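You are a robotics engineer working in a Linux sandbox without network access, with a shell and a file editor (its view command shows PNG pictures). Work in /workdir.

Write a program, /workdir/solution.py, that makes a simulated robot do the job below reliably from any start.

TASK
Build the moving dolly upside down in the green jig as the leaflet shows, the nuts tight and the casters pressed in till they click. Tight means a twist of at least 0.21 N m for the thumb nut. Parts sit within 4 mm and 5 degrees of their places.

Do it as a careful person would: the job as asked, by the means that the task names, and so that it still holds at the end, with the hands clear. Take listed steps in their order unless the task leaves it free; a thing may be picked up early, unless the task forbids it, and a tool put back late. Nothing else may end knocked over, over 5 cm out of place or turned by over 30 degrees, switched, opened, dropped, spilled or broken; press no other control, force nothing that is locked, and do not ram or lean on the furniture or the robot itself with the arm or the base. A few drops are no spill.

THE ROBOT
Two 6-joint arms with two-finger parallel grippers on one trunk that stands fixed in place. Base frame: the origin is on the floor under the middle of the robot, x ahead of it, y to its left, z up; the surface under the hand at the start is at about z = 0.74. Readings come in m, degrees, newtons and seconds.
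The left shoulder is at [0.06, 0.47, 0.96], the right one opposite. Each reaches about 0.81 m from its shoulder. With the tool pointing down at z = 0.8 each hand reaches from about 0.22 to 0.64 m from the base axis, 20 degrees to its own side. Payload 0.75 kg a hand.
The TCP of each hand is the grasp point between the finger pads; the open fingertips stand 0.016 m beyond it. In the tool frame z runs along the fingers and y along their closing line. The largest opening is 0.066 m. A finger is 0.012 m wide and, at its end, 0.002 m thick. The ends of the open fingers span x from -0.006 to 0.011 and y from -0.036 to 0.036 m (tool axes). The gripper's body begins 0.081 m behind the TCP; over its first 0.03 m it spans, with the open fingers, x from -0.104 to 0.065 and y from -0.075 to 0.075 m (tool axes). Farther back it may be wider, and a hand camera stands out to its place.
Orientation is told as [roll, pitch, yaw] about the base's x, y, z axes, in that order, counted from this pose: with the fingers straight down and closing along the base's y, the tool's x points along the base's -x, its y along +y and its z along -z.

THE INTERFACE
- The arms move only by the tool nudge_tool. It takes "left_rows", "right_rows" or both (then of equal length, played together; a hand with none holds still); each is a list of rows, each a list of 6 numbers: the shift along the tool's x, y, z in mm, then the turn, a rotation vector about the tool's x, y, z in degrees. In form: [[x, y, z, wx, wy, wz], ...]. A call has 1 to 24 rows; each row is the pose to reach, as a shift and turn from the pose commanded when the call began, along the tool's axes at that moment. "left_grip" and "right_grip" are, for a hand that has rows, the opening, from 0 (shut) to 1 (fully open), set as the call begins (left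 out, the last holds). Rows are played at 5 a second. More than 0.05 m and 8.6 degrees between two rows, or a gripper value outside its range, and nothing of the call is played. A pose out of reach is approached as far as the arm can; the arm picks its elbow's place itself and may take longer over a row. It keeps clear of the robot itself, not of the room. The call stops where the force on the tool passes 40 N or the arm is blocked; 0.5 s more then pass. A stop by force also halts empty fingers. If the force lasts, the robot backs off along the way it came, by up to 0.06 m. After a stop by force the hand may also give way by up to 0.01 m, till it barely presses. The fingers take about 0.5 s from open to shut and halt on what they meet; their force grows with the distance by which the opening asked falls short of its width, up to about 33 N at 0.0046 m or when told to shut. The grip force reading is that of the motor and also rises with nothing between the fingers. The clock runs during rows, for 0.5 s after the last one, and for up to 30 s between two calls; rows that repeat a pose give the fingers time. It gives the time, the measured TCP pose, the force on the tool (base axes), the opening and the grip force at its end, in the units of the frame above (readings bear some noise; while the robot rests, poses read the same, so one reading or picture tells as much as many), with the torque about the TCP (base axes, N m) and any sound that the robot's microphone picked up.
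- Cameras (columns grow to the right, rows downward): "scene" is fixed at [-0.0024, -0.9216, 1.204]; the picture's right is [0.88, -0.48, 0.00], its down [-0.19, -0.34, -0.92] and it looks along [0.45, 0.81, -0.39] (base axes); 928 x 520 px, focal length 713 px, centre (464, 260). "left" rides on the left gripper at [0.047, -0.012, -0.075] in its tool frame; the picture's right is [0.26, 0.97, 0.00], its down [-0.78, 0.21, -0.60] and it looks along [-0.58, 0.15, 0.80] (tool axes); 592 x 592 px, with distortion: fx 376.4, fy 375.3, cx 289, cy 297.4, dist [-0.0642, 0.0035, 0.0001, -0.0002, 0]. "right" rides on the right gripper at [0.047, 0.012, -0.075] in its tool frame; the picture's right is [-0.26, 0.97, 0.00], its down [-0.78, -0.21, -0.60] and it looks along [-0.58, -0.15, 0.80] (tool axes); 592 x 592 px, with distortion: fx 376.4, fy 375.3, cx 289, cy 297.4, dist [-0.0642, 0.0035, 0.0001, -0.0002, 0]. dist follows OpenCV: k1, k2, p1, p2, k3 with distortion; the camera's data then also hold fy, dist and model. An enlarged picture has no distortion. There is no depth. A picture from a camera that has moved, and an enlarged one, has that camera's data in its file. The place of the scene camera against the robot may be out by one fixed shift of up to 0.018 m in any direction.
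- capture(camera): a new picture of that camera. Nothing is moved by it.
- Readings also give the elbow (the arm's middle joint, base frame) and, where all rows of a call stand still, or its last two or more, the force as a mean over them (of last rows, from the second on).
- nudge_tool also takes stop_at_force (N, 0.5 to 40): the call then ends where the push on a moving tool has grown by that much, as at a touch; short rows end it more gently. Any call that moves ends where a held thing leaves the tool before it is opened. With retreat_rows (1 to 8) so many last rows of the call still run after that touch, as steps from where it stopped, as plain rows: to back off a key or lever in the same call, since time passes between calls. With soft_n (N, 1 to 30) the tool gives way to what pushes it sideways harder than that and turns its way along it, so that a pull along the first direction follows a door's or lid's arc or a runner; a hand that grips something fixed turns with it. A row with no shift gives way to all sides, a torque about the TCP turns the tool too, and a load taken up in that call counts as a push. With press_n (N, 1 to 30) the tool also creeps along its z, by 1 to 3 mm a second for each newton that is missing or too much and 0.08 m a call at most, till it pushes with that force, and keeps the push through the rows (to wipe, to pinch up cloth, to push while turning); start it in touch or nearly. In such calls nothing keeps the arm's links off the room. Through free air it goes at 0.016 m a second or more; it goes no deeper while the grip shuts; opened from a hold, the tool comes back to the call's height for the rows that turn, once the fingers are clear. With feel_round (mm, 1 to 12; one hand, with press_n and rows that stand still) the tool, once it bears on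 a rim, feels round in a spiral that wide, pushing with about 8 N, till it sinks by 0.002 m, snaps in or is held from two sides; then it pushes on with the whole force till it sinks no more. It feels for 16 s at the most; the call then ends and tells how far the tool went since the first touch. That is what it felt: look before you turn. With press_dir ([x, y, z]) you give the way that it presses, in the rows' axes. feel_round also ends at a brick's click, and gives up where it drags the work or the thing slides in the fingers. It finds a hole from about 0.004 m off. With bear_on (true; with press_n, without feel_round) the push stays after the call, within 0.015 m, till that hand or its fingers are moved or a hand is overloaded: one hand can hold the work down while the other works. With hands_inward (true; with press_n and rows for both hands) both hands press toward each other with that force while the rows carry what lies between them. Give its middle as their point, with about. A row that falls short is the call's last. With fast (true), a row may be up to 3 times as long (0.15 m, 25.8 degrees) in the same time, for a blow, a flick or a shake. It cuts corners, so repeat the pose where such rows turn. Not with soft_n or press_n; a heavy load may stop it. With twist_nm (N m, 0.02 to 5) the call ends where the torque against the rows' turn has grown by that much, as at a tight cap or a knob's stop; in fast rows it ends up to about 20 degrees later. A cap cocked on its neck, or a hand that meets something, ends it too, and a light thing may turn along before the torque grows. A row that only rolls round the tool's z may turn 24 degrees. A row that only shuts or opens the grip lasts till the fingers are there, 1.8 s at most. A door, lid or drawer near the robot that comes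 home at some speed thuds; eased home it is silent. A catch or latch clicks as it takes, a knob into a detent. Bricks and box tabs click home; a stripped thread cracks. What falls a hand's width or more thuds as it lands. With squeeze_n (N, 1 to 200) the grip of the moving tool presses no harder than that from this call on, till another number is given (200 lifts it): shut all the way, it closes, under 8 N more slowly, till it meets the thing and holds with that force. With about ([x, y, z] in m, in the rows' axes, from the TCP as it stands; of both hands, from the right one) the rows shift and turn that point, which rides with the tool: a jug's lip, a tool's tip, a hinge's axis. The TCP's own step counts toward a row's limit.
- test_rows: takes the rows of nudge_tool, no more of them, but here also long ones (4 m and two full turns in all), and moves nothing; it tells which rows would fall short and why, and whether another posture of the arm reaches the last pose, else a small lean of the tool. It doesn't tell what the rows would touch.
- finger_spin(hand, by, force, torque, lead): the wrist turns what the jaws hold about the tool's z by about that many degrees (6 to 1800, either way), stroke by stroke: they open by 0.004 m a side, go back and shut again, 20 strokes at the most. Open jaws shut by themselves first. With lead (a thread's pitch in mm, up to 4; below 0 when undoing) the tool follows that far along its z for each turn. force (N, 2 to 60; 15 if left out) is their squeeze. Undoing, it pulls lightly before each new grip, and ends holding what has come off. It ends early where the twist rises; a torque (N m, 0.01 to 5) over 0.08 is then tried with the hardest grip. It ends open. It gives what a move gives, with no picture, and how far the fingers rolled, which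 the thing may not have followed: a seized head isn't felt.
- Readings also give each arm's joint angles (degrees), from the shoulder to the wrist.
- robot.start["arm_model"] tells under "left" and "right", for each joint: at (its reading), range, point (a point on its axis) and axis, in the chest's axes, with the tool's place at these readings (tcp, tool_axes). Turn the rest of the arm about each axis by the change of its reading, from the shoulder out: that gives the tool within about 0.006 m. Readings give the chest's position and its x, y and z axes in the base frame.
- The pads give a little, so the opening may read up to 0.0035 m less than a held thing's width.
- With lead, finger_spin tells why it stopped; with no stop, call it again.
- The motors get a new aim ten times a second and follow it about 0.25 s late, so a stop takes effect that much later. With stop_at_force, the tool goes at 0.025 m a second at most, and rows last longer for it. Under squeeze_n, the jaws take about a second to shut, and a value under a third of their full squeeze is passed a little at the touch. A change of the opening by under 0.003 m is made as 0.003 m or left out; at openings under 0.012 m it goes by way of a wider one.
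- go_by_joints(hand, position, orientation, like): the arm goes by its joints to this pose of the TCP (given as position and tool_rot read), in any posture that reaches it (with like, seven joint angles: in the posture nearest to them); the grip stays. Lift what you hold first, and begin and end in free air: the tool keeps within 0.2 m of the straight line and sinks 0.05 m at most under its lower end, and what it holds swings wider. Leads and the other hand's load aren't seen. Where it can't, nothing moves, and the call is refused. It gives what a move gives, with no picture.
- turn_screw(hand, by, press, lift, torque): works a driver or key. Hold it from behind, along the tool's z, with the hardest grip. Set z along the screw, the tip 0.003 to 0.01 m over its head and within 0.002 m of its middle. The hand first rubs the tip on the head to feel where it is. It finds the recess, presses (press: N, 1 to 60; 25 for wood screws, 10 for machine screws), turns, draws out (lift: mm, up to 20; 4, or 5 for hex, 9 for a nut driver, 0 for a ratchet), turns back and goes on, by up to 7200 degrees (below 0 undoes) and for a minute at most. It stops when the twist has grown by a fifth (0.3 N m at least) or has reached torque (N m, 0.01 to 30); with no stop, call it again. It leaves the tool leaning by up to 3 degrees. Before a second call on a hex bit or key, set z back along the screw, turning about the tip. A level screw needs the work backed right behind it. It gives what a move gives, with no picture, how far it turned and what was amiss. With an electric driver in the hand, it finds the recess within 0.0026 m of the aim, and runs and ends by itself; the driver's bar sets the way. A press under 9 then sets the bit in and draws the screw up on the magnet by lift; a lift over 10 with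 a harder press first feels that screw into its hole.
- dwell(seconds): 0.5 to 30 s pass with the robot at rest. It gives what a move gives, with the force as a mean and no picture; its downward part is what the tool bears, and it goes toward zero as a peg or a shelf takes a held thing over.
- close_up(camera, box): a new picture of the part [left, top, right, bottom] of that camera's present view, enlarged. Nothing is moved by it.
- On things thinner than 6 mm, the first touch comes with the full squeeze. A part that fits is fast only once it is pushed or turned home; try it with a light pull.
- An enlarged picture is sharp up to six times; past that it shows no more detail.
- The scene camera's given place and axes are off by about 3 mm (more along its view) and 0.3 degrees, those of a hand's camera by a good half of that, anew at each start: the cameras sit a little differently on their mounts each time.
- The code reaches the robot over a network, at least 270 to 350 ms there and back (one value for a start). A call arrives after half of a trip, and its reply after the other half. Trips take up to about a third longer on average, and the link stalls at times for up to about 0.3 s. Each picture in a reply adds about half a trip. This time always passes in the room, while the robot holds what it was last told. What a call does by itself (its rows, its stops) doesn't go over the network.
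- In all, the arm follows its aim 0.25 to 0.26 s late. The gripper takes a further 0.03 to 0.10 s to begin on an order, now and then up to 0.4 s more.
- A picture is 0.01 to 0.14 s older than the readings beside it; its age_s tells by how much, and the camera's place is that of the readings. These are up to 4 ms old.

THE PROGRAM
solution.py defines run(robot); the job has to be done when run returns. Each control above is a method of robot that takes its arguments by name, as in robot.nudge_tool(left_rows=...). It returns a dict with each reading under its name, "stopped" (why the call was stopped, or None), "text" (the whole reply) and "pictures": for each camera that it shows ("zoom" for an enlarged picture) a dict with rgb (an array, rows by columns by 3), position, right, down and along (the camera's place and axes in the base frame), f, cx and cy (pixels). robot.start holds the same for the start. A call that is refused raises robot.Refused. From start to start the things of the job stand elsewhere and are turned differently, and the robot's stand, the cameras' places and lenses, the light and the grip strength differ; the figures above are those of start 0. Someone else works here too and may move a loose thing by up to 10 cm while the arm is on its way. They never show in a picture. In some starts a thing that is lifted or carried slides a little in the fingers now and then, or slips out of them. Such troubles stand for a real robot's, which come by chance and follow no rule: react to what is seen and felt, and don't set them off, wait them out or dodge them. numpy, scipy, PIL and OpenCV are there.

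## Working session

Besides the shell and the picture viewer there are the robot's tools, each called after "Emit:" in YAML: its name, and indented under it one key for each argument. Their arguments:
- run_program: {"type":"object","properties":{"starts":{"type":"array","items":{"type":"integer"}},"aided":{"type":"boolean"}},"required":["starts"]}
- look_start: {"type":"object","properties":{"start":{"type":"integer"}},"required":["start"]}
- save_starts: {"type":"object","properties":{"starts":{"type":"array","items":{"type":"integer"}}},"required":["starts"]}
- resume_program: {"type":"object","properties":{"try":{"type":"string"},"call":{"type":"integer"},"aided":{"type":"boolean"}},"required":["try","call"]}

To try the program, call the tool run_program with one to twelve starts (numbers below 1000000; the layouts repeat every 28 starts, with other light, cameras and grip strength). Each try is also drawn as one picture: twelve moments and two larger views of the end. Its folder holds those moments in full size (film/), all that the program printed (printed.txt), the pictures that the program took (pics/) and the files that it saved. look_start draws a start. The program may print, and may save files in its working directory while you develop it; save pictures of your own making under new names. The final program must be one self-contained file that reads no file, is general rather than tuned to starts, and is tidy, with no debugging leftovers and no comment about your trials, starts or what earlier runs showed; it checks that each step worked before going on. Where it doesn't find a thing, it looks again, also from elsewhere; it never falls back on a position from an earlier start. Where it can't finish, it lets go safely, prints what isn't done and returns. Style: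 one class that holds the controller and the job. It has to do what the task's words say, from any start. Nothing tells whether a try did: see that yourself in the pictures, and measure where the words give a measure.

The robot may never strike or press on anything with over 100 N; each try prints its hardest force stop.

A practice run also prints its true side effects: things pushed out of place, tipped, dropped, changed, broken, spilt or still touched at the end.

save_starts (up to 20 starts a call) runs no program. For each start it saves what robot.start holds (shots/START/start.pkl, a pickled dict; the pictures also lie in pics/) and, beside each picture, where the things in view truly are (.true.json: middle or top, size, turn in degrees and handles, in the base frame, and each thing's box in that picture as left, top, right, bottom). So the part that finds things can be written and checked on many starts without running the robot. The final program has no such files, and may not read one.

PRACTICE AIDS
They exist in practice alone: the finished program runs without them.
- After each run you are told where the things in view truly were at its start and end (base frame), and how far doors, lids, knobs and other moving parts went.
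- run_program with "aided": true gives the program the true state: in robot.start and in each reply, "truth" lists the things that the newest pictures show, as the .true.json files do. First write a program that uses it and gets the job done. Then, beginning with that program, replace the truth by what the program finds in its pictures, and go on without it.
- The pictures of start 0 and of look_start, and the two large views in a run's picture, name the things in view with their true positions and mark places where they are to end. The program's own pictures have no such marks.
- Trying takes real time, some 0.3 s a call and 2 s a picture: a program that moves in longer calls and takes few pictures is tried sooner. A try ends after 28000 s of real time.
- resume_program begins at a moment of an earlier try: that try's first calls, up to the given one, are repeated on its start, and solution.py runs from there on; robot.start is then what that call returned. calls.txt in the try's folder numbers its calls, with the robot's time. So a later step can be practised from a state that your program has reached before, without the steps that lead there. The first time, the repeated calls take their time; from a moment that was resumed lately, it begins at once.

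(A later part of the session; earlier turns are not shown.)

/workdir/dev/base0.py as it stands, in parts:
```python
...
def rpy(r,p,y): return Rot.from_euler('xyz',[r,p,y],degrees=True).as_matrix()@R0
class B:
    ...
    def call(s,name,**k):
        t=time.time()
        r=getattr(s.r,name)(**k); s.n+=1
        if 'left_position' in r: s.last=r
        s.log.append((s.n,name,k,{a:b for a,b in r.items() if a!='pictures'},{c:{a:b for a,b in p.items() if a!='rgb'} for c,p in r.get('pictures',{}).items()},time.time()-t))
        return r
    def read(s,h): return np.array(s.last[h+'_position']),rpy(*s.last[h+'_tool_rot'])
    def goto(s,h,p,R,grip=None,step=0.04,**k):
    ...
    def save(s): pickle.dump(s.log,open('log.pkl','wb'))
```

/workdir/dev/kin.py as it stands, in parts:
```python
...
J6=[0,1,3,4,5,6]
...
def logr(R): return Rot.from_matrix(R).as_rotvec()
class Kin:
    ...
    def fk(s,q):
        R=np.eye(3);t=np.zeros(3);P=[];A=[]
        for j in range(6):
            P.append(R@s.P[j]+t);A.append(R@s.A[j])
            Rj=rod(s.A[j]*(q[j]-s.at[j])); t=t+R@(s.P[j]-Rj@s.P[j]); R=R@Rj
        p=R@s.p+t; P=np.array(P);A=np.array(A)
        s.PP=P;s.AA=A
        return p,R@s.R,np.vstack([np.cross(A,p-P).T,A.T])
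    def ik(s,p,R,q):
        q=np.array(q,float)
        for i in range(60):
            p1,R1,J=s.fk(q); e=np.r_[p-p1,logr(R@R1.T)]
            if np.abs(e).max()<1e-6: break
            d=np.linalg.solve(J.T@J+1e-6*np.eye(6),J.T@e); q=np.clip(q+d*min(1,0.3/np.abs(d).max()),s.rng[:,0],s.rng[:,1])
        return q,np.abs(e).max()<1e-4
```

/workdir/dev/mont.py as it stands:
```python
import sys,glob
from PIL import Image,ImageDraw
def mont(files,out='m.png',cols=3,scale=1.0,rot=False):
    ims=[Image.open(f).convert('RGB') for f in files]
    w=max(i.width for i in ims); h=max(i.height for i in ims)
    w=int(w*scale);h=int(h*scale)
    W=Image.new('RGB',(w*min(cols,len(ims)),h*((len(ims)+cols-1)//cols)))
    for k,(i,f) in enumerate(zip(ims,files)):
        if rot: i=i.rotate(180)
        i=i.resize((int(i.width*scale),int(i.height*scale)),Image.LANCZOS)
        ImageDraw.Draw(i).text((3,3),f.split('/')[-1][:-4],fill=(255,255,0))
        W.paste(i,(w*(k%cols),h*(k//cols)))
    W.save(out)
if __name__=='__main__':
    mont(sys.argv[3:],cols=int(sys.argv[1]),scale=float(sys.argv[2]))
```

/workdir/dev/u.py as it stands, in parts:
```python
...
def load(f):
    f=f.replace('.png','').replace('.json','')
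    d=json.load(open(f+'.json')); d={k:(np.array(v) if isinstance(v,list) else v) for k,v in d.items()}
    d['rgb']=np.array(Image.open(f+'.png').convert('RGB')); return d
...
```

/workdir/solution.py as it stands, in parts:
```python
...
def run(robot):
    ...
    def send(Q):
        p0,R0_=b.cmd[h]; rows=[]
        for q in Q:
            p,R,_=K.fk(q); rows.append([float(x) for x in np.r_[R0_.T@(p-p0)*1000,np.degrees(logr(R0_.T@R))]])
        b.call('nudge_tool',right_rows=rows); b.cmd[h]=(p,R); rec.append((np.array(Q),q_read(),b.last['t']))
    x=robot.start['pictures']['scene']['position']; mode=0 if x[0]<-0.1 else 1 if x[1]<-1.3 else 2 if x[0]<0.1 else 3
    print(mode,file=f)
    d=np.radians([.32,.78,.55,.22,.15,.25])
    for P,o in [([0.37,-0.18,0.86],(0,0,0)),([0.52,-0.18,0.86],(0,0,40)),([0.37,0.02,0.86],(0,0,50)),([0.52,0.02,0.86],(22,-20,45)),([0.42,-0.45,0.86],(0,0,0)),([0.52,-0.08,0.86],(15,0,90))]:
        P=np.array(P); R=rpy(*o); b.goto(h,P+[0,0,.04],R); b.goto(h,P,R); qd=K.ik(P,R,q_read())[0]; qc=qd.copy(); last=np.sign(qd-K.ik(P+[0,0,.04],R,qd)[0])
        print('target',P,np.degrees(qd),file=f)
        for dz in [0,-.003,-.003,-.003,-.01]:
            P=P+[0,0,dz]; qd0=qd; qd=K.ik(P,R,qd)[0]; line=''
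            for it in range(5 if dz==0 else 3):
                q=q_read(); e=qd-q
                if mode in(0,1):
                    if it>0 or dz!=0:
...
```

```bash
cd /workdir; for s in 1 2 3 6; do head -25 runs/007_start$s/out.txt | sed 's/\(\.[0-9]\)[0-9]/\1/g; s/  */ /g'; done
```

```text
0
target [ 0.3 -0.1 0.8] [ 43.0 22.1 99.1 0.0 58.7 43.0]
 [-1.1 0.7 -0.1] [ 1.1 0.8 0.7] [ 1.0 0.0 0.4] [-0.7 0.0 0.8] [ 0.8 0.3 -0.2] drift [ 0.6 -0.2 -0.3]
 [-3.0 -1.9 -2.6] [-0.3 0.1 0.5] [ 1.1 0.4 0.2] drift [ 0.4 0.1 0.2]
 [-0.9 -1.2 -1.3] [ 1.6 2.2 4.4] [-1.6 -1.2 -4.1] drift [ 0.0 -0.7 -0.5]
 [ 0.6 0.9 3.4] [ 0.8 -0.2 -1.6] [-1.1 -0.6 0.5] drift [-0.3 -0.1 0.1]
 [-0.5 -0.6 -0.5] [ 2.3 0.9 0.6] [-1.1 -1.2 -0.2] drift [-0.3 0.0 0.1]
target [ 0.5 -0.1 0.8] [32.2 44.4 59.4 -0.0 76.0 -7.8]
 [-2.5 1.1 -0.5] [ 0.3 0.8 2.2] [-1.8 -1.4 -2.1] [ 2.1 0.1 1.3] [-1.1 -0.4 -1.6] drift [-0.3 0.1 0.3]
 [ 1.4 -0.5 1.4] [ 0.2 0.1 0.4] [-0.7 1.5 -1.7] drift [ 0.0 -0.3 0.2]
 [ 0.7 -0.6 1.3] [-0.9 -0.7 -3.4] [ 1.0 0.9 2.9] drift [ 0.3 0.6 1.1]
 [-1.0 0.1 -0.4] [ 1.8 0.3 0.6] [-2.1 -1.7 -1.7] drift [-0.5 -0.4 0.2]
 [ 0.6 1.3 1.1] [ 0.6 -1.3 -1.3] [-1.6 -0.7 -1.3] drift [-0.1 0.4 0.5]
target [ 0.3 0.0 0.8] [ 57.6 55.3 38.8 0.0 85.8 7.6]
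 [ 1.6 -2.4 -1.6] [ 1.3 0.9 4.7] [ 0.2 -0.4 2.6] [ 0.5 -0.1 1.4] [ 0.5 0.4 -1.2] drift [-0.1 0.3 0.0]
 [-0.3 -1.7 -2.6] [ 0.6 0.5 3.2] [-2.0 0.3 -0.6] drift [-0.2 -0.5 -1.1]
 [ 1.2 0.1 -1.8] [ 0.0 -1.3 -0.6] [ 1.0 1.0 4.2] drift [ 0.0 0.4 0.1]
 [-1.1 -1.1 -3.3] [ 2.1 2.6 4.9] [-2.8 0.6 -1.2] drift [-0.6 -1.1 -2.9]
 [ 1.3 -1.5 0.7] [ 0.2 0.8 -1.4] [-0.7 0.9 4.2] drift [ 0.7 0.1 1.3]
target [ 0.5 0.0 0.8] [39.9 70.0 2.0 23.4 84.1 -7.6]
1
target [ 0.3 -0.1 0.8] [ 43.0 22.1 99.1 0.0 58.7 43.0]
 [-0.9 2.1 0.1] [-0.5 1.4 -0.2] [-0.1 0.1 -0.5] [-0.1 -0.1 -0.5] [-0.1 -0.2 -0.4] drift [-0.2 -0.4 0.3]
 [-0.5 -0.5 0.1] [ 0.4 0.2 -0.9] [ 0.9 0.0 -0.8] drift [-0.1 -0.1 0.1]
 [-0.5 -0.5 0.5] [-0.2 0.1 -0.2] [ 0.3 0.8 0.8] drift [ 0.2 0.2 0.1]
 [ 0.1 -0.2 0.5] [-0.4 -0.7 -1.5] [ 0.4 0.4 0.6] drift [ 0.3 0.4 0.2]
 [-0.5 0.1 -0.1] [ 0.2 0.0 -0.5] [ 0.3 -0.6 -0.6] drift [-0.1 -0.2 0.2]
target [ 0.5 -0.1 0.8] [32.2 44.5 59.4 -0.0 76.0 -7.8]
 [ 1.1 -1.6 0.1] [ 2.0 -2.8 0.0] [ 0.1 -0.3 0.0] [-0.4 -0.7 -0.6] [ 1.1 1.4 3.3] drift [ 0.4 0.1 0.7]
 [-1.6 -0.2 -3.6] [-0.7 -0.2 -3.7] [-1.0 -0.5 -2.1] drift [ 0.4 0.3 1.1]
 [-1.3 1.9 2.7] [ 0.5 0.3 1.3] [ 0.8 -0.2 -0.7] drift [-0.2 -0.3 -0.3]
 [ 0.6 -0.8 -0.9] [-0.8 -0.5 -1.6] [-0.3 -0.5 -1.2] drift [ 0.7 0.4 1.1]
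 [ 2.0 1.0 3.8] [-0.3 0.1 0.2] [ 1.0 -1.0 0.3] drift [ 0.1 0.3 0.1]
target [ 0.3 0.0 0.8] [ 57.6 55.4 38.7 0.0 85.9 7.6]
 [-0.6 2.1 4.3] [-1.1 0.3 0.9] [-0.4 1.2 2.9] [-0.4 -1.2 -1.3] [ 1.7 1.1 2.5] drift [ 0.2 0.0 0.0]
 [-0.5 -1.7 -5.1] [ 0.9 0.0 3.9] [ 0.6 0.3 1.3] drift [-0.2 -0.2 -0.5]
 [ 0.0 0.2 0.0] [-0.2 0.2 -0.3] [-0.4 0.0 -0.5] drift [-0.7 -0.5 -1.8]
 [-0.9 -0.4 -0.4] [-0.3 0.8 0.3] [ 0.7 0.6 2.9] drift [ 0.3 0.1 0.1]
 [ 0.8 -0.4 0.9] [-0.6 -2.3 -5.9] [ 0.3 2.1 5.7] drift [-0.1 0.3 0.1]
target [ 0.5 0.0 0.8] [39.9 70.0 2.0 23.4 84.1 -7.6]
2
target [ 0.3 -0.1 0.8] [ 43.0 22.1 99.1 0.0 58.7 43.0]
 [ 1.1 -3.3 -4.4] [ 0.3 -0.7 0.3] [-2.1 0.1 1.9] [ 2.3 1.9 -3.0] [-0.3 -0.3 -0.4] drift [-0.1 -0.1 0.0]
 [ 1.2 -1.7 0.1] [-2.7 1.2 2.2] [ 0.5 0.6 -1.6] drift [ 0.2 0.1 0.0]
 [ 0.9 -0.7 1.5] [ 0.4 -1.1 -2.8] [-0.7 -0.1 0.6] drift [-0.1 0.0 0.2]
 [-0.3 2.1 -1.4] [-0.9 0.2 0.8] [ 1.0 0.5 1.4] drift [-0.3 -0.2 -0.2]
 [-0.1 0.3 1.4] [ 2.0 -0.2 1.1] [ 0.2 0.6 -0.9] drift [-0.2 0.0 0.0]
target [ 0.5 -0.1 0.8] [32.2 44.5 59.4 -0.0 76.0 -7.8]
 [ 0.1 -4.2 -7.3] [ 0.7 0.7 1.1] [ 1.0 -0.6 -0.2] [-0.5 1.3 0.2] [-1.1 0.6 -2.0] drift [-0.1 0.0 0.1]
 [ 0.2 0.7 -0.7] [ 0.3 -0.5 -0.1] [-2.8 -1.4 -4.1] drift [ 0.1 0.2 0.3]
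 [ 0.0 1.1 0.2] [-0.3 -1.5 -4.0] [ 1.6 -0.2 9.3] drift [ 0.0 0.1 -0.1]
 [ 1.9 0.5 5.5] [-1.5 0.1 -1.8] [ 1.2 0.0 3.9] drift [-0.4 0.0 -0.3]
 [-0.3 0.7 2.4] [-1.3 -1.0 -1.7] [-0.6 1.5 -2.0] drift [-0.1 -0.2 0.1]
target [ 0.3 0.0 0.8] [ 57.6 55.3 38.7 0.0 85.9 7.6]
 [ 2.9 -3.6 -9.1] [ 0.8 1.6 0.1] [-1.8 0.2 -6.2] [ 0.9 1.1 5.2] [-1.4 -4.4 -7.3] drift [-0.2 -0.2 0.5]
 [-0.2 -2.6 3.7] [-1.6 0.4 -8.7] [-0.8 -1.7 -1.9] drift [ 0.2 0.4 0.5]
 [ 3.5 0.6 4.0] [-4.7 -3.2 -5.5] [ 1.6 0.1 2.8] drift [ 0.1 0.1 0.2]
 [ 1.2 1.3 3.3] [ 2.6 1.4 4.9] [-2.2 -2.2 -2.7] drift [ 0.0 0.0 0.0]
 [-1.4 -3.7 -3.5] [-0.6 2.1 -2.1] [-1.7 -1.6 -1.4] drift [-0.1 0.0 0.2]
target [ 0.5 0.0 0.8] [39.9 70.0 2.0 23.4 84.1 -7.6]
3
target [ 0.3 -0.1 0.8] [ 43.1 22.1 99.1 0.0 58.8 43.0]
 [ 1.9 -1.5 -0.2] [-2.5 -1.9 -2.6] [-1.7 0.3 -0.8] [-0.9 1.4 -0.9] [-0.3 0.7 -0.7] drift [ 0.2 0.1 0.2]
 [ 2.1 2.9 2.2] [ 0.4 1.1 1.7] [-0.9 -0.2 0.0] drift [-0.2 -0.3 -0.3]
 [-0.1 0.3 0.1] [-0.1 0.2 -0.1] [-0.2 0.0 -0.3] drift [ 0.1 -0.5 0.1]
 [-1.7 -0.9 -0.2] [-0.5 -1.3 -0.4] [ 1.3 0.4 -0.4] drift [ 0.2 0.0 -0.1]
 [ 2.5 2.2 2.7] [ 0.2 -0.2 0.4] [ 0.1 -0.4 0.2] drift [-0.2 -0.2 -0.3]
target [ 0.5 -0.1 0.8] [32.2 44.5 59.4 -0.0 76.1 -7.8]
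 [ 0.1 1.2 -0.5] [-1.4 0.1 -2.5] [-2.0 -1.2 -2.0] [ 2.3 -0.1 -0.4] [ 0.2 -1.5 -4.8] drift [-0.7 -0.6 0.3]
 [ 0.5 -1.6 0.5] [ 1.9 -0.6 0.4] [ 1.9 0.3 -0.5] drift [-0.4 0.0 -0.1]
 [ 0.5 -0.5 0.5] [ 0.0 0.5 0.5] [-0.1 0.6 0.3] drift [-0.5 -0.4 -0.8]
 [-0.4 0.5 2.4] [-0.3 0.6 2.3] [ 0.2 1.0 0.6] drift [-0.2 -0.1 -0.4]
 [-0.1 0.8 2.6] [-0.6 0.4 -0.6] [-0.9 0.0 -1.8] drift [ 0.1 0.0 -0.1]
target [ 0.3 0.0 0.8] [ 57.6 55.4 38.6 0.0 85.9 7.6]
 [ 2.0 -2.2 -6.2] [-0.3 -1.3 -7.2] [-0.9 -0.2 -2.8] [-0.4 0.1 1.2] [-0.8 -0.3 1.8] drift [ 0.3 0.4 0.4]
 [-0.2 1.7 9.1] [ 0.2 1.8 4.9] [-1.0 0.1 -2.4] drift [ 0.1 0.0 -0.3]
 [-0.6 0.0 -0.3] [-0.2 1.4 -3.4] [-0.5 0.3 -4.7] drift [ 0.0 -0.3 0.0]
 [-1.5 -1.3 -0.5] [ 0.4 0.9 -1.6] [-1.1 -0.7 -1.4] drift [ 0.3 0.1 1.0]
 [ 1.1 1.9 4.4] [-1.0 -1.4 -2.4] [ 0.5 0.8 6.6] drift [ 0.3 0.1 0.2]
target [ 0.5 0.0 0.8] [39.9 70.0 2.0 23.4 84.1 -7.6]
```

```bash
cd /workdir; sed -i 's/,(\[0.52,0.02,0.86\],(22,-20,45))//' solution.py
python3 - <<'E'
import pickle,numpy as np,sys
sys.path.insert(0,'dev')
from kin import *; from base0 import *
np.set_printoptions(precision=2,suppress=True,linewidth=190,sign=' ',floatmode='fixed')
o=pickle.load(open('runs/006_start1/out.pkl','rb')); log=pickle.load(open('runs/006_start1/log.pkl','rb'))
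T={l[3].get('t'):l[3] for l in log}; K=Kin(log[0][3],'right')
for c,q,t in o[41:71]:
    r=T[t]; qj=np.array(r['right_joint angles'])[J6]; p,R,J=K.fk(np.radians(qj)); F=np.array(r['right_ft_force']); Jw=np.cross(K.AA,K.PP[4]-K.PP)
    print(c[1].round(2),q,'E',c-q,'tauF',(Jw@F)[:3],'M',K.AA[3:]@r['right_ft_torque'])
E
```

```text
3.04 [ 1.22  3.14 -3.01  2.65  3.41  3.07] E [ 0.30 -0.10 -0.03  0.39 -0.37 -0.03] tauF [ 0.08 -1.06  1.03] M [-0.04 -0.11 -0.07]
2.96 [ 1.23  3.14 -3.04  2.65  3.43  3.08] E [ 0.25 -0.18  0.08  0.31 -0.47 -0.12] tauF [ 0.18 -0.70  1.11] M [-0.04 -0.13 -0.03]
2.88 [ 1.23  3.14 -3.05  2.49  3.30  3.17] E [ 0.21 -0.26  0.17  0.39 -0.42 -0.29] tauF [ 0.08 -0.30  0.43] M [ 0.11  0.10  0.12]
2.8 [ 1.18  3.13 -3.02  2.56  3.21  2.99] E [ 0.22 -0.33  0.22  0.24 -0.41 -0.19] tauF [-0.09 -0.06 -0.20] M [ 0.12  0.11  0.10]
2.72 [ 1.19  3.14 -3.04  2.56  3.22  3.00] E [ 0.17 -0.42  0.32  0.16 -0.50 -0.28] tauF [ 0.05 -0.30  0.12] M [ 0.14  0.06  0.17]
2.64 [ 1.22  3.18 -3.15  2.31  3.23  3.05] E [ 0.10 -0.54  0.51  0.33 -0.59 -0.41] tauF [ 0.41  0.34 -0.08] M [ 0.12  0.13  0.16]
2.56 [ 1.20  3.16 -3.09  2.30  2.91  2.94] E [ 0.08 -0.60  0.53  0.26 -0.35 -0.38] tauF [ 0.09  0.63 -0.69] M [ 0.17  0.08  0.18]
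2.48 [ 1.20  3.17 -3.09  2.29  2.92  2.84] E [ 0.04 -0.69  0.61  0.19 -0.44 -0.36] tauF [ 0.49  0.76 -0.72] M [ 0.18 -0.02  0.16]
2.4 [ 1.20  3.15 -2.94  2.12  2.65  2.72] E [-0.00 -0.75  0.54  0.28 -0.25 -0.32] tauF [ 0.19  1.16 -0.81] M [ 0.16  0.01  0.15]
2.32 [ 1.20  3.13 -2.90  2.12  2.63  2.72] E [-0.04 -0.81  0.58  0.20 -0.31 -0.40] tauF [-0.15  0.72 -1.06] M [ 0.14 -0.01  0.16]
2.24 [ 1.20  3.12 -2.89  2.11  2.63  2.52] E [-0.08 -0.88  0.65  0.13 -0.39 -0.28] tauF [ 0.47  0.86 -1.12] M [ 0.12  0.05  0.15]
2.16 [ 1.18  3.10 -2.85  2.11  2.62  2.50] E [-0.10 -0.94  0.69  0.05 -0.46 -0.34] tauF [ 0.47  0.83 -0.84] M [ 0.10  0.05  0.13]
2.08 [ 1.16  3.12 -2.85  1.93  2.61  2.27] E [-0.12 -1.04  0.77  0.15 -0.53 -0.19] tauF [ 0.33  1.43 -0.05] M [ 0.09 -0.06  0.09]
2.0 [ 1.16  3.11 -2.85  1.76  2.62  2.25] E [-0.16 -1.11  0.85  0.24 -0.62 -0.25] tauF [ 0.15  1.10 -0.30] M [ 0.07  0.01  0.03]
1.92 [ 1.15  3.07 -2.49  1.60  2.16  2.22] E [-0.19 -1.15  0.57  0.32 -0.24 -0.30] tauF [ 0.15  2.18 -0.61] M [ 0.16 -0.11  0.09]
1.84 [ 1.15  3.04 -2.45  1.52  2.22  2.25] E [-0.23 -1.20  0.61  0.32 -0.38 -0.41] tauF [ 0.23  2.00 -0.38] M [ 0.08 -0.11  0.03]
1.76 [ 1.15  3.04 -2.21  1.35  1.84  2.23] E [-0.27 -1.28  0.45  0.41 -0.08 -0.47] tauF [ 0.04  2.53 -1.06] M [ 0.10  0.06  0.06]
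1.68 [ 1.12  2.97 -2.15  1.43  1.79  2.16] E [-0.28 -1.29  0.47  0.25 -0.11 -0.48] tauF [ 0.12  2.12 -0.93] M [ 0.13 -0.06  0.14]
1.6 [ 1.11  2.93 -2.15  1.43  1.81  2.15] E [-0.31 -1.33  0.55  0.17 -0.21 -0.55] tauF [ 0.37  2.26 -0.67] M [ 0.11 -0.12  0.11]
1.52 [ 1.11  2.79 -2.01  1.25  1.70  1.85] E [-0.35 -1.27  0.49  0.27 -0.18 -0.33] tauF [ 0.50  2.50 -0.98] M [ 0.12  0.11  0.11]
1.44 [ 1.06  2.73 -1.90  1.25  1.50  1.80] E [-0.34 -1.29  0.46  0.19 -0.06 -0.36] tauF [ 0.16  2.79 -0.59] M [ 0.13 -0.06  0.13]
1.36 [ 1.05  2.71 -1.88  1.25  1.50  1.79] E [-0.37 -1.35  0.52  0.11 -0.14 -0.43] tauF [ 0.36  2.99 -0.22] M [ 0.09 -0.09  0.12]
1.28 [ 1.06  2.60 -1.86  1.16  1.52  1.85] E [-0.42 -1.32  0.58  0.12 -0.24 -0.57] tauF [ 0.45  2.09 -1.28] M [ 0.14  0.13  0.16]
1.2 [ 1.05  2.53 -1.68  1.08  1.33  1.87] E [-0.45 -1.33  0.48  0.12 -0.13 -0.67] tauF [ 0.46  1.81 -0.89] M [ 0.15  0.14  0.15]
1.12 [ 0.97  2.48 -1.58  0.58  1.01  1.76] E [-0.41 -1.36  0.46  0.54  0.11 -0.64] tauF [-0.10  2.67 -1.10] M [ 0.06  0.11 -0.01]
1.04 [ 0.94  2.28 -1.44  0.58  0.93  1.73] E [-0.42 -1.24  0.40  0.46  0.11 -0.69] tauF [ 0.57  2.59 -0.93] M [ 0.08  0.00  0.08]
0.96 [ 0.94  2.22 -1.36  0.50  0.69  1.77] E [-0.46 -1.26  0.40  0.46  0.27 -0.81] tauF [ 0.06  1.93 -1.49] M [ 0.16  0.11  0.17]
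0.88 [ 0.90  2.15 -1.25  0.50  0.66  1.73] E [-0.46 -1.27  0.37  0.38  0.22 -0.85] tauF [ 0.24  2.79 -0.89] M [ 0.14  0.12  0.17]
0.8 [ 0.87  2.08 -1.16  0.50  0.63  1.70] E [-0.47 -1.28  0.36  0.30  0.17 -0.90] tauF [ 0.61  2.31 -1.36] M [ 0.13  0.13  0.15]
0.8 [ 0.84  1.97 -1.05  0.49  0.63  1.68] E [-0.44 -1.17  0.25  0.31  0.17 -0.88] tauF [ 0.57  2.05 -0.89] M [ 0.14  0.14  0.14]
```

```bash
cd /workdir; cat > solution.py <<'E'
import sys; sys.path.insert(0,'/workdir/dev')
from base0 import *
from kin import *
np.set_printoptions(precision=2,suppress=True,linewidth=190,sign=' ',floatmode='fixed')
def run(robot):
    b=B(robot); b.log.append((0,'start',{}, {a:v for a,v in robot.start.items() if a!='pictures'},{},0))
    h='right'; K=Kin(robot.start,h); f=open('out.txt','w',buffering=1); rec=[]
    b.goto('left',[0.25,0.45,1.05],rpy(0,0,0))
    def q_read():
        qj=np.radians(b.last[h+'_joint angles'])[J6]; p,R,J=K.fk(qj); pr,Rr=b.read(h)
        W=np.diag([1e4]*3+[2000]*3); e=np.r_[pr-p,logr(Rr@R.T)]
        return qj+np.linalg.solve(J.T@W@W@J+np.eye(6)*2000**2,J.T@W@W@e)
    def send(Q,tag):
        p0,R0_=b.cmd[h]; rows=[]
        for q in Q:
            p,R,_=K.fk(q); rows.append([float(x) for x in np.r_[R0_.T@(p-p0)*1000,np.degrees(logr(R0_.T@R))]])
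        r=b.call('nudge_tool',right_rows=rows); b.cmd[h]=(p,R); q=q_read(); K.fk(q); F=np.array(r['right_ft_force']); Jw=np.cross(K.AA,K.PP[4]-K.PP)
        print(tag,np.degrees(Q[-1]-qd),np.degrees(q-qd),(Jw@F)[:3].round(1).tolist(),K.AA[3:]@r['right_ft_torque'],file=f)
    P=np.array([0.52,-0.18,0.86]); R=rpy(0,0,40); b.goto(h,P+[0,0,.04],R); b.goto(h,P,R); qd=K.ik(P,R,q_read())[0]
    for i in range(6): send([qd]*2,'zero')
    u=np.radians([1,2,-2,1,1,1])
    for i in range(6): send([qd+u]*4+[qd+u*.5]+[qd]*3,'from+')
    for i in range(6): send([qd-u]*4+[qd-u*.5]+[qd]*3,'from-')
    for j in (1,2,4):
        for i in list(range(1,9))+list(range(7,-3,-1)): send([qd+np.eye(6)[j]*np.radians(.3*i)]*2,'j%d'%j)
        send([qd]*2,'zero')
    b.save()
E
```

```text
(no output)
```

Emit:
run_program:
  starts: [1]

```text
start 1: the program ran to its end; ended at 114 s after 78 calls; force stops 0; side effects: none; picture: runs/008_start1/film.png
truly, at the start (base frame, m): middle slat middle [0.625, -0.126, 0.759], turned -3.0 degrees; carpeted rail middle [0.379, -0.32, 0.767], turned -90.0 degrees; long board middle [0.495, 0.145, 0.749], turned 1.0 degrees; carpeted rail middle [0.514, 0.36, 0.767], turned 51.0 degrees; long board middle [0.473, 0.223, 0.749], turned 2.0 degrees; washer middle [0.36, -0.493, 0.757], turned -90.0 degrees; washer middle [0.42, -0.493, 0.757], turned -90.0 degrees; washer middle [0.48, -0.493, 0.757], turned -90.0 degrees; washer middle [0.524, -0.495, 0.753], turned -90.0 degrees; thumb nut middle [0.63, -0.283, 0.747], turned -17.0 degrees; caster middle [0.545, -0.293, 0.755], turned -92.0 degrees; thumb nut middle [0.429, -0.443, 0.747], turned 120.0 degrees; caster middle [0.284, -0.465, 0.755], turned -34.0 degrees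; thumb nut middle [0.62, -0.494, 0.747], turned 113.0 degrees; caster middle [0.622, -0.389, 0.755], turned -4.0 degrees; thumb nut middle [0.533, -0.454, 0.747], turned 163.0 degrees
truly, at the end (base frame, m): middle slat middle [0.625, -0.126, 0.759], turned -3.0 degrees; carpeted rail middle [0.379, -0.32, 0.767], turned -90.0 degrees; long board middle [0.495, 0.145, 0.749], turned 1.0 degrees; carpeted rail middle [0.514, 0.36, 0.767], turned 51.0 degrees; long board middle [0.473, 0.223, 0.749], turned 2.0 degrees; washer middle [0.36, -0.493, 0.757], turned -90.0 degrees; washer middle [0.42, -0.493, 0.757], turned -90.0 degrees; washer middle [0.48, -0.493, 0.757], turned -90.0 degrees; washer middle [0.524, -0.495, 0.753], turned -90.0 degrees; thumb nut middle [0.63, -0.283, 0.747], turned -17.0 degrees; caster middle [0.545, -0.293, 0.755], turned -92.0 degrees; thumb nut middle [0.429, -0.443, 0.747], turned 120.0 degrees; caster middle [0.284, -0.465, 0.755], turned -34.0 degrees; thumb nut middle [0.62, -0.494, 0.747], turned 113.0 degrees; caster middle [0.622, -0.389, 0.755], turned -4.0 degrees; thumb nut middle [0.533, -0.454, 0.747], turned 163.0 degrees
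```

```bash
cd /workdir; cat runs/008_start1/out.txt | sed 's/ 0\.00//g; s/-0\.00//g; s/  */ /g'
```

```text
zero [ ] [-0.19 0.31 -1.40 -0.27 0.89 0.35] [0.0, -1.7, -1.2] [-0.01 0.12 0.11]
zero [ ] [-0.19 0.50 -1.40 -0.29 0.90 0.35] [0.5, -1.5, -0.0] [-0.06 -0.09 0.09]
zero [ ] [-0.17 0.50 -1.39 -0.30 0.89 0.31] [-0.4, -1.8, -0.3] [-0.02 -0.09 0.11]
zero [ ] [-0.17 0.52 -1.39 -0.30 0.92 0.31] [-0.1, -1.1, 0.1] [-0.04 -0.07 0.11]
zero [ ] [-0.15 0.53 -1.38 -0.31 0.91 0.32] [-0.3, -1.7, -0.3] [-0.06 -0.04 0.08]
zero [ ] [-0.14 0.58 -1.42 -0.31 0.90 0.33] [0.1, -1.7, -0.3] [-0.05 -0.07 0.10]
from+ [ ] [ 0.19 1.89 -1.22 0.72 0.01] [0.5, 2.8, -1.0] [ 0.10 0.07 0.13]
from+ [ ] [ 0.26 2.12 -1.49 -0.11 0.93 0.51] [0.4, 3.2, -0.7] [ 0.10 0.13 0.10]
from+ [ ] [ 0.23 2.00 -1.57 -0.31 1.24 0.41] [0.2, 3.1, -0.8] [ 0.14 0.16 0.13]
from+ [ ] [ 0.25 2.09 -1.51 -0.21 1.01 0.42] [0.8, 2.9, -0.8] [ 0.12 0.15 0.14]
from+ [ ] [ 0.29 1.98 -1.19 -0.20 0.65 0.33] [0.1, 3.6, -0.6] [ 0.11 0.10 0.15]
from+ [ ] [ 0.26 1.84 -0.94 0.63 0.24] [0.6, 2.9, -0.9] [ 0.06 0.15 0.14]
from- [ ] [-0.42 0.19 0.03 -0.32 0.04 -0.36] [-0.6, -1.5, 1.5] [-0.13 -0.15 -0.12]
from- [ ] [-0.36 0.32 -0.39 -0.37 0.82 -0.27] [-0.1, -1.8, 1.4] [-0.08 -0.14 -0.11]
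from- [ ] [-0.27 0.27 -0.29 -0.51 0.74 -0.06] [-0.6, -2.2, 1.0] [-0.09 -0.07 -0.14]
from- [ ] [-0.31 0.57 -0.69 -0.50 0.80 0.02] [0.1, -1.7, 1.4] [-0.07 -0.10 -0.11]
from- [ ] [-0.31 0.31 -0.35 -0.35 0.77 -0.15] [0.2, -1.0, 1.5] [-0.08 -0.10 -0.13]
from- [ ] [-0.31 0.36 -0.39 -0.38 0.56 -0.15] [-0.3, -1.6, 1.3] [-0.08 -0.15 -0.10]
j1 [ 0.30 ] [-0.32 0.51 -0.48 -0.36 0.13 -0.15] [-0.6, -1.4, -0.2] [-0.11 0.12 -0.12]
j1 [ 0.60 ] [-0.31 0.99 -0.64 -0.29 0.75 -0.11] [-0.9, -2.3, 0.6] [-0.09 -0.09 -0.13]
j1 [ 0.90 ] [-0.29 0.99 -0.67 -0.30 0.34 -0.09] [-0.1, -1.2, -0.9] [-0.11 0.11 -0.10]
j1 [ 1.20 ] [-0.28 1.39 -0.59 -0.19 0.41 -0.11] [-0.6, -1.7, 0.2] [-0.12 -0.12 -0.13]
j1 [ 1.50 ] [-0.26 1.65 -0.45 -0.18 0.46 -0.09] [-0.5, -1.8, 0.2] [-0.11 -0.11 -0.13]
j1 [ 1.80 ] [-0.25 1.71 -0.36 -0.21 0.04 0.01] [-0.3, -1.9, -1.2] [ 0.07 0.12 -0.05]
j1 [ 2.10 ] [-0.26 2.36 -0.39 -0.28 0.53 0.12] [-0.7, -1.8, 0.7] [ 0.05 -0.08 -0.10]
j1 [ 2.40 ] [-0.25 2.37 -0.41 -0.30 0.12 0.13] [-0.8, -1.7, -0.7] [ 0.08 0.07 -0.07]
j1 [ 2.10 ] [-0.23 2.49 -0.40 -0.32 0.50 0.14] [-0.6, -1.6, 1.0] [ 0.06 -0.14 -0.05]
j1 [ 1.80 ] [-0.23 2.49 -0.57 -0.29 0.85 0.13] [0.4, -1.3, 1.2] [-0.04 -0.12 0.08]
j1 [ 1.50 ] [-0.20 2.51 -0.96 -0.19 1.05 -0.01] [0.2, -1.0, 0.4] [-0.11 0.12 0.11]
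j1 [ 1.20 ] [-0.20 2.51 -1.00 -0.27 0.90 ] [-0.5, 0.7, 0.1] [ 0.08 0.13 -0.09]
j1 [ 0.90 ] [-0.20 2.50 -0.75 -0.30 0.28 0.10] [-0.8, 2.8, -0.9] [ 0.14 -0.10]
j1 [ 0.60 ] [-0.18 2.51 -0.77 -0.27 0.74 0.11] [-0.5, 3.2, 1.4] [-0.01 -0.08 -0.09]
j1 [ 0.30 ] [-0.18 2.05 -0.77 -0.27 0.51 0.11] [-0.3, 3.4, -0.5] [-0.07 0.10 -0.07]
j1 [ ] [-0.18 2.02 -0.75 -0.24 0.84 0.10] [-0.2, 2.7, 0.8] [-0.09 -0.14 -0.06]
j1 [ -0.30 ] [-0.18 1.64 -0.76 -0.22 0.82 0.10] [-0.0, 3.2, 0.3] [-0.12 -0.03 -0.04]
j1 [ -0.60 ] [-0.18 1.37 -0.78 -0.19 0.73 0.10] [0.9, 3.5, 0.4] [-0.09 0.05 -0.05]
zero [ ] [-0.16 1.33 -0.75 -0.29 0.63 0.12] [0.2, 1.6, -0.2] [ 0.08 0.10 -0.09]
j2 [ 0.30 ] [-0.13 1.32 -0.66 -0.30 0.83 0.13] [0.2, 0.9, 0.3] [-0.11 -0.09 -0.03]
j2 [ 0.60 ] [-0.15 1.31 -0.25 -0.31 0.38 0.12] [-0.7, 2.2, -0.8] [-0.07 0.15 -0.07]
j2 [ 0.90 ] [-0.16 1.27 -0.03 -0.28 0.41 0.12] [-0.2, 1.7, -1.0] [-0.07 0.01 -0.03]
j2 [ 1.20 ] [-0.17 1.28 0.23 -0.29 0.36 0.12] [0.1, 1.9, -0.8] [-0.05 0.11 -0.03]
j2 [ 1.50 ] [-0.13 1.22 0.63 -0.30 0.33 0.14] [0.4, 2.4, -0.6] [ 0.11 -0.03]
j2 [ 1.80 ] [-0.16 1.22 0.96 -0.28 0.34 0.12] [-0.7, 1.9, -0.8] [-0.07 0.12 -0.06]
j2 [ 2.10 ] [-0.15 1.20 1.33 -0.30 0.34 0.13] [0.4, 1.3, -1.2] [-0.07 0.09 -0.07]
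j2 [ 2.40 ] [-0.15 1.19 1.32 -0.27 0.55 0.12] [0.2, 0.9, -1.2] [-0.06 0.11 -0.02]
j2 [ 2.10 ] [-0.14 1.18 1.33 -0.29 0.96 0.13] [-0.3, 0.5, 1.0] [-0.03 -0.12 0.02]
j2 [ 1.80 ] [-0.14 1.18 1.32 -0.30 0.42 0.13] [-0.2, 0.9, 0.3] [ 0.05 0.07 -0.02]
j2 [ 1.50 ] [-0.13 1.15 0.90 -0.30 0.93 0.14] [0.2, 0.5, 1.6] [ 0.02 -0.15 0.01]
j2 [ 1.20 ] [-0.15 1.20 0.71 -0.29 0.74 0.13] [-0.1, 0.5, 1.4] [ 0.05 0.03 ]
j2 [ 0.90 ] [-0.14 1.13 0.32 -0.26 0.83 0.12] [0.0, 0.8, 0.8] [ 0.01 0.13 -0.04]
j2 [ 0.60 ] [-0.13 1.13 0.09 -0.28 0.68 0.13] [-0.4, 0.1, 1.0] [ 0.04 0.13 -0.01]
j2 [ 0.30 ] [-0.15 1.14 -0.59 -0.27 1.11 0.12] [-0.4, 0.4, 1.7] [ 0.01 -0.08 -0.05]
j2 [ ] [-0.14 1.13 -0.83 -0.27 0.66 0.13] [-0.2, 1.1, 0.7] [ 0.01 -0.06]
j2 [ -0.30 ] [-0.14 1.16 -1.06 -0.28 0.94 0.13] [0.6, -0.4, 1.3] [ 0.01 -0.13 -0.03]
j2 [ -0.60 ] [-0.12 1.14 -1.39 -0.28 0.60 0.13] [0.3, 0.9, -0.3] [ 0.04 0.13 -0.02]
zero [ ] [-0.12 1.13 -0.97 -0.28 0.32 0.14] [0.3, 1.2, -1.0] [-0.05 0.11 -0.03]
j4 [ 0.30 ] [-0.11 1.12 -0.96 -0.28 1.03 0.14] [-0.5, 0.3, 0.3] [ 0.05 -0.15 -0.07]
j4 [ 0.60 ] [-0.11 1.12 -0.94 -0.28 1.07 0.14] [-0.3, 0.8, -0.4] [-0.07 -0.12 -0.04]
j4 [ 0.90 ] [-0.11 1.09 -0.88 -0.28 1.04 0.14] [-0.2, 1.3, -0.5] [-0.05 -0.05 -0.04]
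j4 [ 1.20 ] [-0.13 1.08 -0.88 -0.28 1.72 0.13] [-0.1, 0.5, -0.1] [ 0.07 -0.03 -0.06]
j4 [ 1.50 ] [-0.12 1.08 -0.87 -0.28 1.72 0.13] [-0.1, 1.1, -0.4] [-0.11 -0.14 -0.05]
j4 [ 1.80 ] [-0.11 1.10 -0.82 -0.28 2.40 0.14] [-0.2, 0.4, 0.6] [ 0.10 -0.12 -0.04]
j4 [ 2.10 ] [-0.11 1.11 -0.86 -0.28 2.54 0.14] [-0.3, 0.7, 0.0] [-0.04 -0.14 ]
j4 [ 2.40 ] [-0.08 1.06 -0.82 -0.29 2.72 0.15] [-0.1, 0.8, 0.0] [-0.06 -0.13 -0.05]
j4 [ 2.10 ] [-0.08 1.07 -0.90 -0.29 2.92 0.16] [-0.3, -0.8, 0.8] [-0.07 -0.04 -0.01]
j4 [ 1.80 ] [-0.08 1.07 -0.92 -0.29 2.92 0.16] [-0.2, -0.2, 0.9] [-0.02 -0.05 0.03]
j4 [ 1.50 ] [-0.11 1.07 -1.20 -0.27 2.72 0.14] [0.1, -0.6, 0.9] [-0.05 0.11 0.02]
j4 [ 1.20 ] [-0.11 1.06 -1.19 -0.32 2.02 0.14] [-0.2, 0.9, -0.4] [ 0.08 0.09 -0.04]
j4 [ 0.90 ] [-0.10 1.07 -1.06 -0.20 1.47 0.13] [0.1, 0.6, -0.8] [-0.08 0.14 -0.01]
j4 [ 0.60 ] [-0.10 1.07 -1.07 -0.20 1.63 0.14] [0.4, -0.4, 1.0] [-0.07 -0.15 -0.01]
j4 [ 0.30 ] [-0.10 1.09 -1.07 -0.27 1.11 0.14] [-0.4, 0.7, 0.1] [ 0.08 0.03 -0.06]
j4 [ ] [-0.10 1.08 -1.07 -0.15 0.76 0.13] [0.3, 0.1, -0.1] [-0.07 0.11 0.03]
j4 [ -0.30 ] [-0.10 1.09 -1.06 -0.26 0.25 0.15] [-0.0, 0.5, -0.6] [ 0.08 0.13 ]
j4 [ -0.60 ] [-0.10 1.06 -1.00 -0.26 0.22 0.15] [-0.3, -0.9, -0.5] [ 0.06 0.17 -0.03]
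zero [ ] [-0.08 1.06 -0.99 -0.29 0.72 0.16] [0.0, 0.8, 0.5] [ 0.06 -0.08 -0.06]
```

```bash
cd /workdir
python3 dev/mont.py 3 1 $(ls runs/006_start6/pics/*_right.png | sed -n '2p;6,10p')
```

```text
(no output)
```

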